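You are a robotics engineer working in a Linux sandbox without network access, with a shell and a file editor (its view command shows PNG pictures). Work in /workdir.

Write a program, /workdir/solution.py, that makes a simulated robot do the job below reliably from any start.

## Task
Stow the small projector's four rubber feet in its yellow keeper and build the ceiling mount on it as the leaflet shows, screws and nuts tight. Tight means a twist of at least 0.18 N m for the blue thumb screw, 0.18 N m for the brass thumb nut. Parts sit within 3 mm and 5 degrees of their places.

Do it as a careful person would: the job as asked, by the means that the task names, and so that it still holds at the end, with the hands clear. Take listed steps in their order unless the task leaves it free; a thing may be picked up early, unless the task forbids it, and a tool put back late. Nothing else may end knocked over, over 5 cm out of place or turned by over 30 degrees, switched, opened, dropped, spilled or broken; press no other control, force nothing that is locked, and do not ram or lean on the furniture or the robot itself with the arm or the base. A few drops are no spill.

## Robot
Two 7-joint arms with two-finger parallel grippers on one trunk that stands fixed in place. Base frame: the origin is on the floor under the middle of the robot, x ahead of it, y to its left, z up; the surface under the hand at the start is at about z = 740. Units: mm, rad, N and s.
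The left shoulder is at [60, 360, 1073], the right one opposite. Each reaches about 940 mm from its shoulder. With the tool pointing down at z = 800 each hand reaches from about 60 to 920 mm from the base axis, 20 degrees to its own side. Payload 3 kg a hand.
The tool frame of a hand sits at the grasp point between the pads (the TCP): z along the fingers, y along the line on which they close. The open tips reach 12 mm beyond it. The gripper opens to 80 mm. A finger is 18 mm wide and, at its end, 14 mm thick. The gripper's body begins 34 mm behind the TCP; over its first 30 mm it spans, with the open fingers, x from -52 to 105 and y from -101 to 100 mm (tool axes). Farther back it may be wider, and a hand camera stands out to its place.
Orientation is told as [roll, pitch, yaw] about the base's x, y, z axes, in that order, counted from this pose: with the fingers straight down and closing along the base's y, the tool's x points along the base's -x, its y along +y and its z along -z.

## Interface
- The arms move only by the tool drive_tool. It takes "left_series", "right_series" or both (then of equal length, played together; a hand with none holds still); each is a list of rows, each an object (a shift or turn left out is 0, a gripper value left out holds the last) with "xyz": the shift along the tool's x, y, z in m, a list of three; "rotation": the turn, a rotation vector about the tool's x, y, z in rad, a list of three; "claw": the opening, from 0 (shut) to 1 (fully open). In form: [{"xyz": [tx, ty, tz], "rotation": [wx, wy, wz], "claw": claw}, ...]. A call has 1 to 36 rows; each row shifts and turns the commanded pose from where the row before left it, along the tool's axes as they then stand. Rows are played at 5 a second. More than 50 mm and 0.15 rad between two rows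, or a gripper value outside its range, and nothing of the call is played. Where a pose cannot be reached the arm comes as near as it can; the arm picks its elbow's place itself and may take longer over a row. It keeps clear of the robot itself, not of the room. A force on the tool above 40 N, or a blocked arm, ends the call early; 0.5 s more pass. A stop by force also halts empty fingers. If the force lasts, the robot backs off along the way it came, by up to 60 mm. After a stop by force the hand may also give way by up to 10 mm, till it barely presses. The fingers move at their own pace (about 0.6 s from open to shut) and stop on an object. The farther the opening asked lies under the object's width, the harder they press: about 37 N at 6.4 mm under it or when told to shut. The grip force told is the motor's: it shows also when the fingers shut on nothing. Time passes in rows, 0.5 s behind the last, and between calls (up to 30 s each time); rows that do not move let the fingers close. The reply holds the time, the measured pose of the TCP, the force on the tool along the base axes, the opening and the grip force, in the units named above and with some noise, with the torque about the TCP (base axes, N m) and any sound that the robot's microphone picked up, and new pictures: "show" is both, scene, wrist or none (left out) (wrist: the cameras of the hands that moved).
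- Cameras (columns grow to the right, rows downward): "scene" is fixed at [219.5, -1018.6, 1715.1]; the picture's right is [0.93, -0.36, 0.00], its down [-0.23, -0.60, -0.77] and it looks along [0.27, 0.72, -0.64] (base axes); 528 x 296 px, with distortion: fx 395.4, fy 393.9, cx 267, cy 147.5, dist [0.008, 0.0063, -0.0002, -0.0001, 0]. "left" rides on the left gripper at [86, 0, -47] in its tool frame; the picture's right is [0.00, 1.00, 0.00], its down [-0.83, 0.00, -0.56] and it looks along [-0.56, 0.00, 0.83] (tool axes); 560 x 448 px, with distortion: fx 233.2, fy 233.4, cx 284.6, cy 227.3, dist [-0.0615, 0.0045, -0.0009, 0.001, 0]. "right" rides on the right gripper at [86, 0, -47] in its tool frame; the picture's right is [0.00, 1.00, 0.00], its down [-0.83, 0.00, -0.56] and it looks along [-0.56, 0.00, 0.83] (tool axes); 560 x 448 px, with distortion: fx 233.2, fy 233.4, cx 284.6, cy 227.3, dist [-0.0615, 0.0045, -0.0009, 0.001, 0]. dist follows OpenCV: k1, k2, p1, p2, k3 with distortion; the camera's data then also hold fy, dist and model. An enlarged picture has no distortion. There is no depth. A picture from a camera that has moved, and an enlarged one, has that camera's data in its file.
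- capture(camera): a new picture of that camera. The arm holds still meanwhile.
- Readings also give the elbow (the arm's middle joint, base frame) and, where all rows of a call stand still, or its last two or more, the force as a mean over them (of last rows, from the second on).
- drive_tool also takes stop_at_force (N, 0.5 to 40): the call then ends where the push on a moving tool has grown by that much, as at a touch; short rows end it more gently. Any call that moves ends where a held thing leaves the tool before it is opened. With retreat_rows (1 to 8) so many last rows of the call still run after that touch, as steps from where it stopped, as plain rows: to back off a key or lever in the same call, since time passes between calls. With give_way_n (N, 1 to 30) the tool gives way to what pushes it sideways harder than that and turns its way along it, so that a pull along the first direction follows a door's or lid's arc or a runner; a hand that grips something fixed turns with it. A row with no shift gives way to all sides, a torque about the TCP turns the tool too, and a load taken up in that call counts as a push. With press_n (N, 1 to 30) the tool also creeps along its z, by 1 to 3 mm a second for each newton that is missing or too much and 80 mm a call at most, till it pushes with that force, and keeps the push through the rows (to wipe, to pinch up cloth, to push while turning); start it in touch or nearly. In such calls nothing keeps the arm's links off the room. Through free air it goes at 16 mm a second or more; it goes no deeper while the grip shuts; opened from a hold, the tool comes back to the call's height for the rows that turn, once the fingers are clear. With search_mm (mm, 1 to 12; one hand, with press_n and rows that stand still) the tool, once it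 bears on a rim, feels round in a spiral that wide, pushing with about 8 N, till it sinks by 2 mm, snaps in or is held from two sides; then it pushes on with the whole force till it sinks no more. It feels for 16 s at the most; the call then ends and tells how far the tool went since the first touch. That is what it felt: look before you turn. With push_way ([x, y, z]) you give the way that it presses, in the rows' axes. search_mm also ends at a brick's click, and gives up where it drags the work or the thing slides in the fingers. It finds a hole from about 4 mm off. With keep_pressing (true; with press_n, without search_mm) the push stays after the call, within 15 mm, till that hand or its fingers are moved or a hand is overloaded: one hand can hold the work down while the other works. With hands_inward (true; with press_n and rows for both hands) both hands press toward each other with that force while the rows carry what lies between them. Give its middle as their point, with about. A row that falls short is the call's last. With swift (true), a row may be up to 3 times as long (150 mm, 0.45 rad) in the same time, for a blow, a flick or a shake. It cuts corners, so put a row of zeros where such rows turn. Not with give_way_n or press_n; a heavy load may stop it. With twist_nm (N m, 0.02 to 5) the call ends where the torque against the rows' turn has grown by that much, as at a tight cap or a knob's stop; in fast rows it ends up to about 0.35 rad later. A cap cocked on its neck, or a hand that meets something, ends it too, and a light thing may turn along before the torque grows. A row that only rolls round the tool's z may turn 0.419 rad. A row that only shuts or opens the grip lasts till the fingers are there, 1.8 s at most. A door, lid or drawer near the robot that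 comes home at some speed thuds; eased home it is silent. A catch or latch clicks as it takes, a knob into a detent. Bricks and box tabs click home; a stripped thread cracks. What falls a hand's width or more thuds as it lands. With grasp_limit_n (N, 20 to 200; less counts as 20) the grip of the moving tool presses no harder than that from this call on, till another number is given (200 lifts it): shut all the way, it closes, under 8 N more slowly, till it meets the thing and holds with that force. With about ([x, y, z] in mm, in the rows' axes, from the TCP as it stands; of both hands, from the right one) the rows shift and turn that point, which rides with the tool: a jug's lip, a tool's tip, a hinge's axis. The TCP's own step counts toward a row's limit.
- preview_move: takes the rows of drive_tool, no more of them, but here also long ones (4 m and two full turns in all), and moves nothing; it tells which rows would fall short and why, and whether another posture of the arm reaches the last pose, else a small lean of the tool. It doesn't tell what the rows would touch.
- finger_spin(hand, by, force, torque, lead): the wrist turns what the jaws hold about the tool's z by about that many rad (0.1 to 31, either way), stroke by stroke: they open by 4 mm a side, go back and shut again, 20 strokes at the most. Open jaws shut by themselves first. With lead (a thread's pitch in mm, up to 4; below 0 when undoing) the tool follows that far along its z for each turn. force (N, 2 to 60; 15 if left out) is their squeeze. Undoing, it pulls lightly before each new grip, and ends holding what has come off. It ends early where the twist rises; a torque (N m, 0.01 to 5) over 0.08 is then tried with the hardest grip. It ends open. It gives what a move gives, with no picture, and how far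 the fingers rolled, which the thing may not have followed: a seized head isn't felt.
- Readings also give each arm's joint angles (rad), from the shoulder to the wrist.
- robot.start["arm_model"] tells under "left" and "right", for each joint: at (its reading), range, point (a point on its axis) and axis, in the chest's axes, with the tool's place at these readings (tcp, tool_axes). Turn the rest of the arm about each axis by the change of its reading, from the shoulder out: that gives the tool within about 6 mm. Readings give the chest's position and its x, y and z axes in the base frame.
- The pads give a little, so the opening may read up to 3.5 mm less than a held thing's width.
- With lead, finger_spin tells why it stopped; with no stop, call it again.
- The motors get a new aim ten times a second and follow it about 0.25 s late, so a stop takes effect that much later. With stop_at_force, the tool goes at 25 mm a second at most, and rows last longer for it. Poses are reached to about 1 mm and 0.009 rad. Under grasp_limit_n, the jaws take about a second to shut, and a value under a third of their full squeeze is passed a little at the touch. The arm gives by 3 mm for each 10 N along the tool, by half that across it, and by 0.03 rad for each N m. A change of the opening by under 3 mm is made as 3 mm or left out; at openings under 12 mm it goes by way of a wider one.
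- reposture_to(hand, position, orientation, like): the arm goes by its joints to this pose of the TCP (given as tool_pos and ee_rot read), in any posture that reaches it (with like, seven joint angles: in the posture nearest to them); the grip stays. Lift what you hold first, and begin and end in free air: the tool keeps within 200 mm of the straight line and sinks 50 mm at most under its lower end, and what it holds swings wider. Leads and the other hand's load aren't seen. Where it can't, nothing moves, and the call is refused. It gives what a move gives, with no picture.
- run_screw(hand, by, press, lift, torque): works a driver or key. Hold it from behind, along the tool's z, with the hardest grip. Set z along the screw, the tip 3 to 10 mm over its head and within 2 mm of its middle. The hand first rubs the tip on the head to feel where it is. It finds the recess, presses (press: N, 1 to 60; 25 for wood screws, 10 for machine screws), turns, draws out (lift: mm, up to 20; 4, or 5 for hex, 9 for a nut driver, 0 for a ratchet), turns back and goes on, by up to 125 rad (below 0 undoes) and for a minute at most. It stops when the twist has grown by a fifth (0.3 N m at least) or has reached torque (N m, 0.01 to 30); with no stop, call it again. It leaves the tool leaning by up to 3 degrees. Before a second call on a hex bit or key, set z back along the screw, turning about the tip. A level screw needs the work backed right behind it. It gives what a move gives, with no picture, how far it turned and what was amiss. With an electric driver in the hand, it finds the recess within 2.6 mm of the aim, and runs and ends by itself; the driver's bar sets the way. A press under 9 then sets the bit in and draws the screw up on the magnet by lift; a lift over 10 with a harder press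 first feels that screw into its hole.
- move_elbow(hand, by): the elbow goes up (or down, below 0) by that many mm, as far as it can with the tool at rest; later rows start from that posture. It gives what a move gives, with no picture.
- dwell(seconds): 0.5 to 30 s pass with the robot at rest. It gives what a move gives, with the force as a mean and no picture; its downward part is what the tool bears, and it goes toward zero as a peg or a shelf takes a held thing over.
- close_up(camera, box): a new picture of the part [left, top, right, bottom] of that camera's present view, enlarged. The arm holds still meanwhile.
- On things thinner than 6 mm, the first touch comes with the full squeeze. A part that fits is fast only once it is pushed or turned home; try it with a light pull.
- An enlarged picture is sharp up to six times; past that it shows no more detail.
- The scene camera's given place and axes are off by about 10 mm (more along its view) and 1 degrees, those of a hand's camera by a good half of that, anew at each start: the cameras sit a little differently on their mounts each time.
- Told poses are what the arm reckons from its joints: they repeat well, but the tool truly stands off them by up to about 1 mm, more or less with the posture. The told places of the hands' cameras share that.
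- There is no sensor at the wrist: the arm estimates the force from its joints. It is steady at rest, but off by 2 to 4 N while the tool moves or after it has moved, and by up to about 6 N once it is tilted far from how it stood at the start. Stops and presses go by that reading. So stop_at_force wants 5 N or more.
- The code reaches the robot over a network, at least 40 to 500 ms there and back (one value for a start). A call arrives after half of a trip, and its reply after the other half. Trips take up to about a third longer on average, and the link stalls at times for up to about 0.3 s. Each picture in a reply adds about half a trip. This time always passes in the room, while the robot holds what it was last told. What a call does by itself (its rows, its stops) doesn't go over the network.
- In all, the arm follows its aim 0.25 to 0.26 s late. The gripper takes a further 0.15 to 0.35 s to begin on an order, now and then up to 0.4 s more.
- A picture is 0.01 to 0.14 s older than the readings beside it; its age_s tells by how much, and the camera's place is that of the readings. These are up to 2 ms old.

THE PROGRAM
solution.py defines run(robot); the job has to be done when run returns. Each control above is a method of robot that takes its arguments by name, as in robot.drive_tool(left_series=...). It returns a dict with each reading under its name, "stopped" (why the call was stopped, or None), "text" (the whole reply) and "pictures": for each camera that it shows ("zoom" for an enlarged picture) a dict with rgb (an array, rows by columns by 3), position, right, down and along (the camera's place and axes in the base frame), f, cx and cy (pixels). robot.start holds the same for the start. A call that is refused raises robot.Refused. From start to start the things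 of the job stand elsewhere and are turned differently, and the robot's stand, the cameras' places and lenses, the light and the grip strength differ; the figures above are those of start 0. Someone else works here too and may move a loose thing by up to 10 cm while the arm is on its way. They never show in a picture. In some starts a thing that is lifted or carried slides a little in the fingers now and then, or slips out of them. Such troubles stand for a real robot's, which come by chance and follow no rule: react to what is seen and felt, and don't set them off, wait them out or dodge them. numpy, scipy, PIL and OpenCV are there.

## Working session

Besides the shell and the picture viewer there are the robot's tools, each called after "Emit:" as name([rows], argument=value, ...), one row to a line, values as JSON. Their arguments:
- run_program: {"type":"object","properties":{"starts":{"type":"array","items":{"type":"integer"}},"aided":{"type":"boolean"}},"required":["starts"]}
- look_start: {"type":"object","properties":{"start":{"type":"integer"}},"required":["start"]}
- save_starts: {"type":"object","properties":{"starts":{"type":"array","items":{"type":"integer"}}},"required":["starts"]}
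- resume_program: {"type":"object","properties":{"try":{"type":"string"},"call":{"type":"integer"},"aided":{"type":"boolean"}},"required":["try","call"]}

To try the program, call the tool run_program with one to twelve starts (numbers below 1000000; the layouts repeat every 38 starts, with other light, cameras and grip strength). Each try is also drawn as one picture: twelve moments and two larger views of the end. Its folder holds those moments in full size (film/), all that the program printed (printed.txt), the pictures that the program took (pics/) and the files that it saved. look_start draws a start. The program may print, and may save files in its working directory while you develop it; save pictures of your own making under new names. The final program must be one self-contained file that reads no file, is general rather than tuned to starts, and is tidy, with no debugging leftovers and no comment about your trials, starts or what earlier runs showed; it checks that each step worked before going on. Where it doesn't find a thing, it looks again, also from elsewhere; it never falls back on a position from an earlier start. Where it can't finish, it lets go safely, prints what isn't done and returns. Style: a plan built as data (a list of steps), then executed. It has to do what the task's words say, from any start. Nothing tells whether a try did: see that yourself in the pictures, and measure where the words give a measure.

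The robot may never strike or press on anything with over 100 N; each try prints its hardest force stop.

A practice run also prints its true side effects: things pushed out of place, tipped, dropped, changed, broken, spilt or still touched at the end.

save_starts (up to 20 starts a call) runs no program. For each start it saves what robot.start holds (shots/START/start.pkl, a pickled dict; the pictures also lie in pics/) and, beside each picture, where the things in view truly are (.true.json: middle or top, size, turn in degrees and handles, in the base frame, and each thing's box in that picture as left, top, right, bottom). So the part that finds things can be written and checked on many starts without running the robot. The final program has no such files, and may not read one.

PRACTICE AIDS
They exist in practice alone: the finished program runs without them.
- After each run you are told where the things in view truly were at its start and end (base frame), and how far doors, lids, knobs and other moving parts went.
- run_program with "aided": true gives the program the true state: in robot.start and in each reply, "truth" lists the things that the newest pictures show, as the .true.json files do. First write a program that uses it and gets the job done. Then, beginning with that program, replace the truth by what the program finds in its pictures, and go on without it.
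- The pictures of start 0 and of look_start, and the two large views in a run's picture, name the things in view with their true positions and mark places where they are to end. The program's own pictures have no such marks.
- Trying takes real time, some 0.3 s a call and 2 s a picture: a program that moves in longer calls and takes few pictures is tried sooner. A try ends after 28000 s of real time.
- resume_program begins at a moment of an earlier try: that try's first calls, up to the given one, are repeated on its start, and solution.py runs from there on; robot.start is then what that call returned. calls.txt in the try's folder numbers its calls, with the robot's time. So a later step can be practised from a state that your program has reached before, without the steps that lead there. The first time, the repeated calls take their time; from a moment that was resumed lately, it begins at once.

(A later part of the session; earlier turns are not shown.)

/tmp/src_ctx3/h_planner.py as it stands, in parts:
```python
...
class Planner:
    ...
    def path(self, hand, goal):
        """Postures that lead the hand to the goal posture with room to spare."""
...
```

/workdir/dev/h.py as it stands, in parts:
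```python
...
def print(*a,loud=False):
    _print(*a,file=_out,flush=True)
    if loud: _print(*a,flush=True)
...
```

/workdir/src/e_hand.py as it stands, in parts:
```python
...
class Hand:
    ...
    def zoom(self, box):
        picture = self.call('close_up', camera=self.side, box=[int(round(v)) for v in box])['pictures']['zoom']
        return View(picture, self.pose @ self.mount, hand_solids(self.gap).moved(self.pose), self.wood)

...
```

```bash
cd /workdir && cat > dev/t.py <<'EOF'
import glob,os,cv2,numpy as np,json
rows=[]
for s in (111,115,113):
    d=glob.glob('runs/055_start%d'%s)[0]
    L=[l.split() for l in open(d+'/calls.txt') if l[0].isdigit()]
    P=sorted(glob.glob(d+'/pics/*zoom.png'),key=lambda f:int(os.path.basename(f).split('_')[0]))
    cu=[i for i,l in enumerate(L) if l[3]=='close_up']; print(s,len(P),len(cu))
    if s==113:
        t=np.array([float(L[i][1]) for i in cu]); print(np.histogram(t,np.arange(0,2200,100))[0]); continue
    ev=[i for i in range(1,len(L)) if L[i][3]=='dwell' and float(L[i][1])-float(L[i-1][1])>1.5]
    for i in ev:
        k=sum(c<i for c in cu); print('  call',L[i][0],L[i][1],[l[3][:5] for l in L[i-5:i+8]])
        ims=[cv2.resize(cv2.imread(P[j]),(250,220),interpolation=cv2.INTER_AREA) for j in (k-2,k-1,k,k+2,k+4,k+6)]
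        cv2.putText(ims[0],'%d @%s'%(s,L[i][1]),(5,20),0,.6,(0,255,255),2); rows.append(np.hstack(ims))
cv2.imwrite('m1.png',np.vstack(rows))
EOF
python dev/t.py
```

```text
111 337 337
  call 1219 1654.6 ['drive', 'drive', 'drive', 'close', 'repos', 'dwell', 'repos', 'repos', 'dwell', 'close', 'repos', 'dwell', 'close']
115 335 335
  call 381 482.2 ['drive', 'drive', 'drive', 'close', 'repos', 'dwell', 'repos', 'dwell', 'close', 'repos', 'dwell', 'close', 'repos']
  call 532 703.2 ['close', 'drive', 'drive', 'drive', 'drive', 'dwell', 'dwell', 'repos', 'repos', 'dwell', 'close', 'repos', 'dwell']
  call 533 704.9 ['drive', 'drive', 'drive', 'drive', 'dwell', 'dwell', 'repos', 'repos', 'dwell', 'close', 'repos', 'dwell', 'close']
113 476 476
[71  9 66 10 71 36 19 34 30 16 17  3  3  9  6  9 29  0  6  4 27]
```

View /workdir/m1.png

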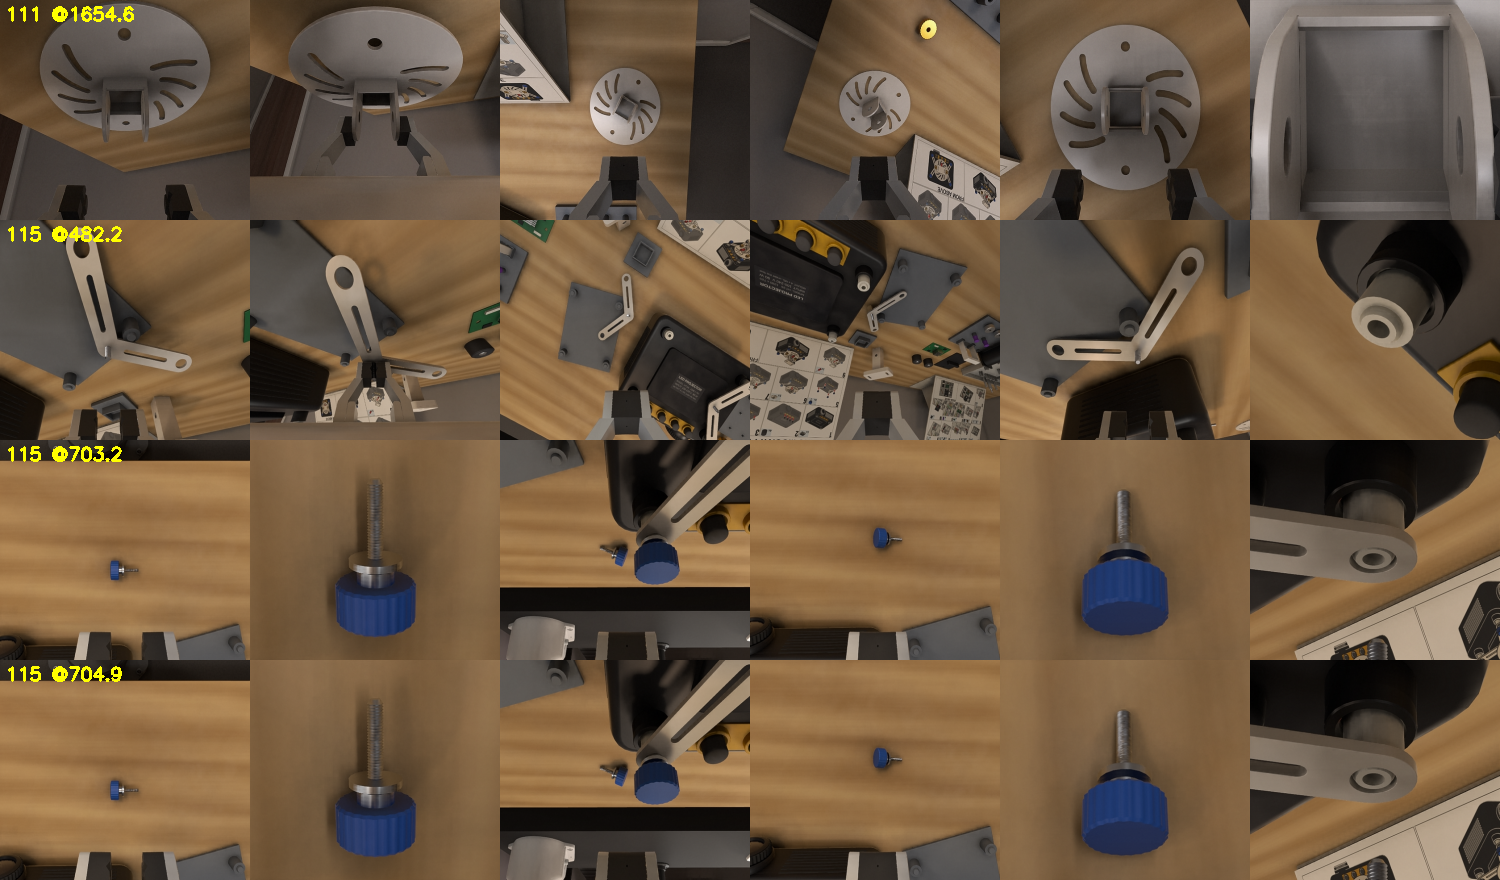

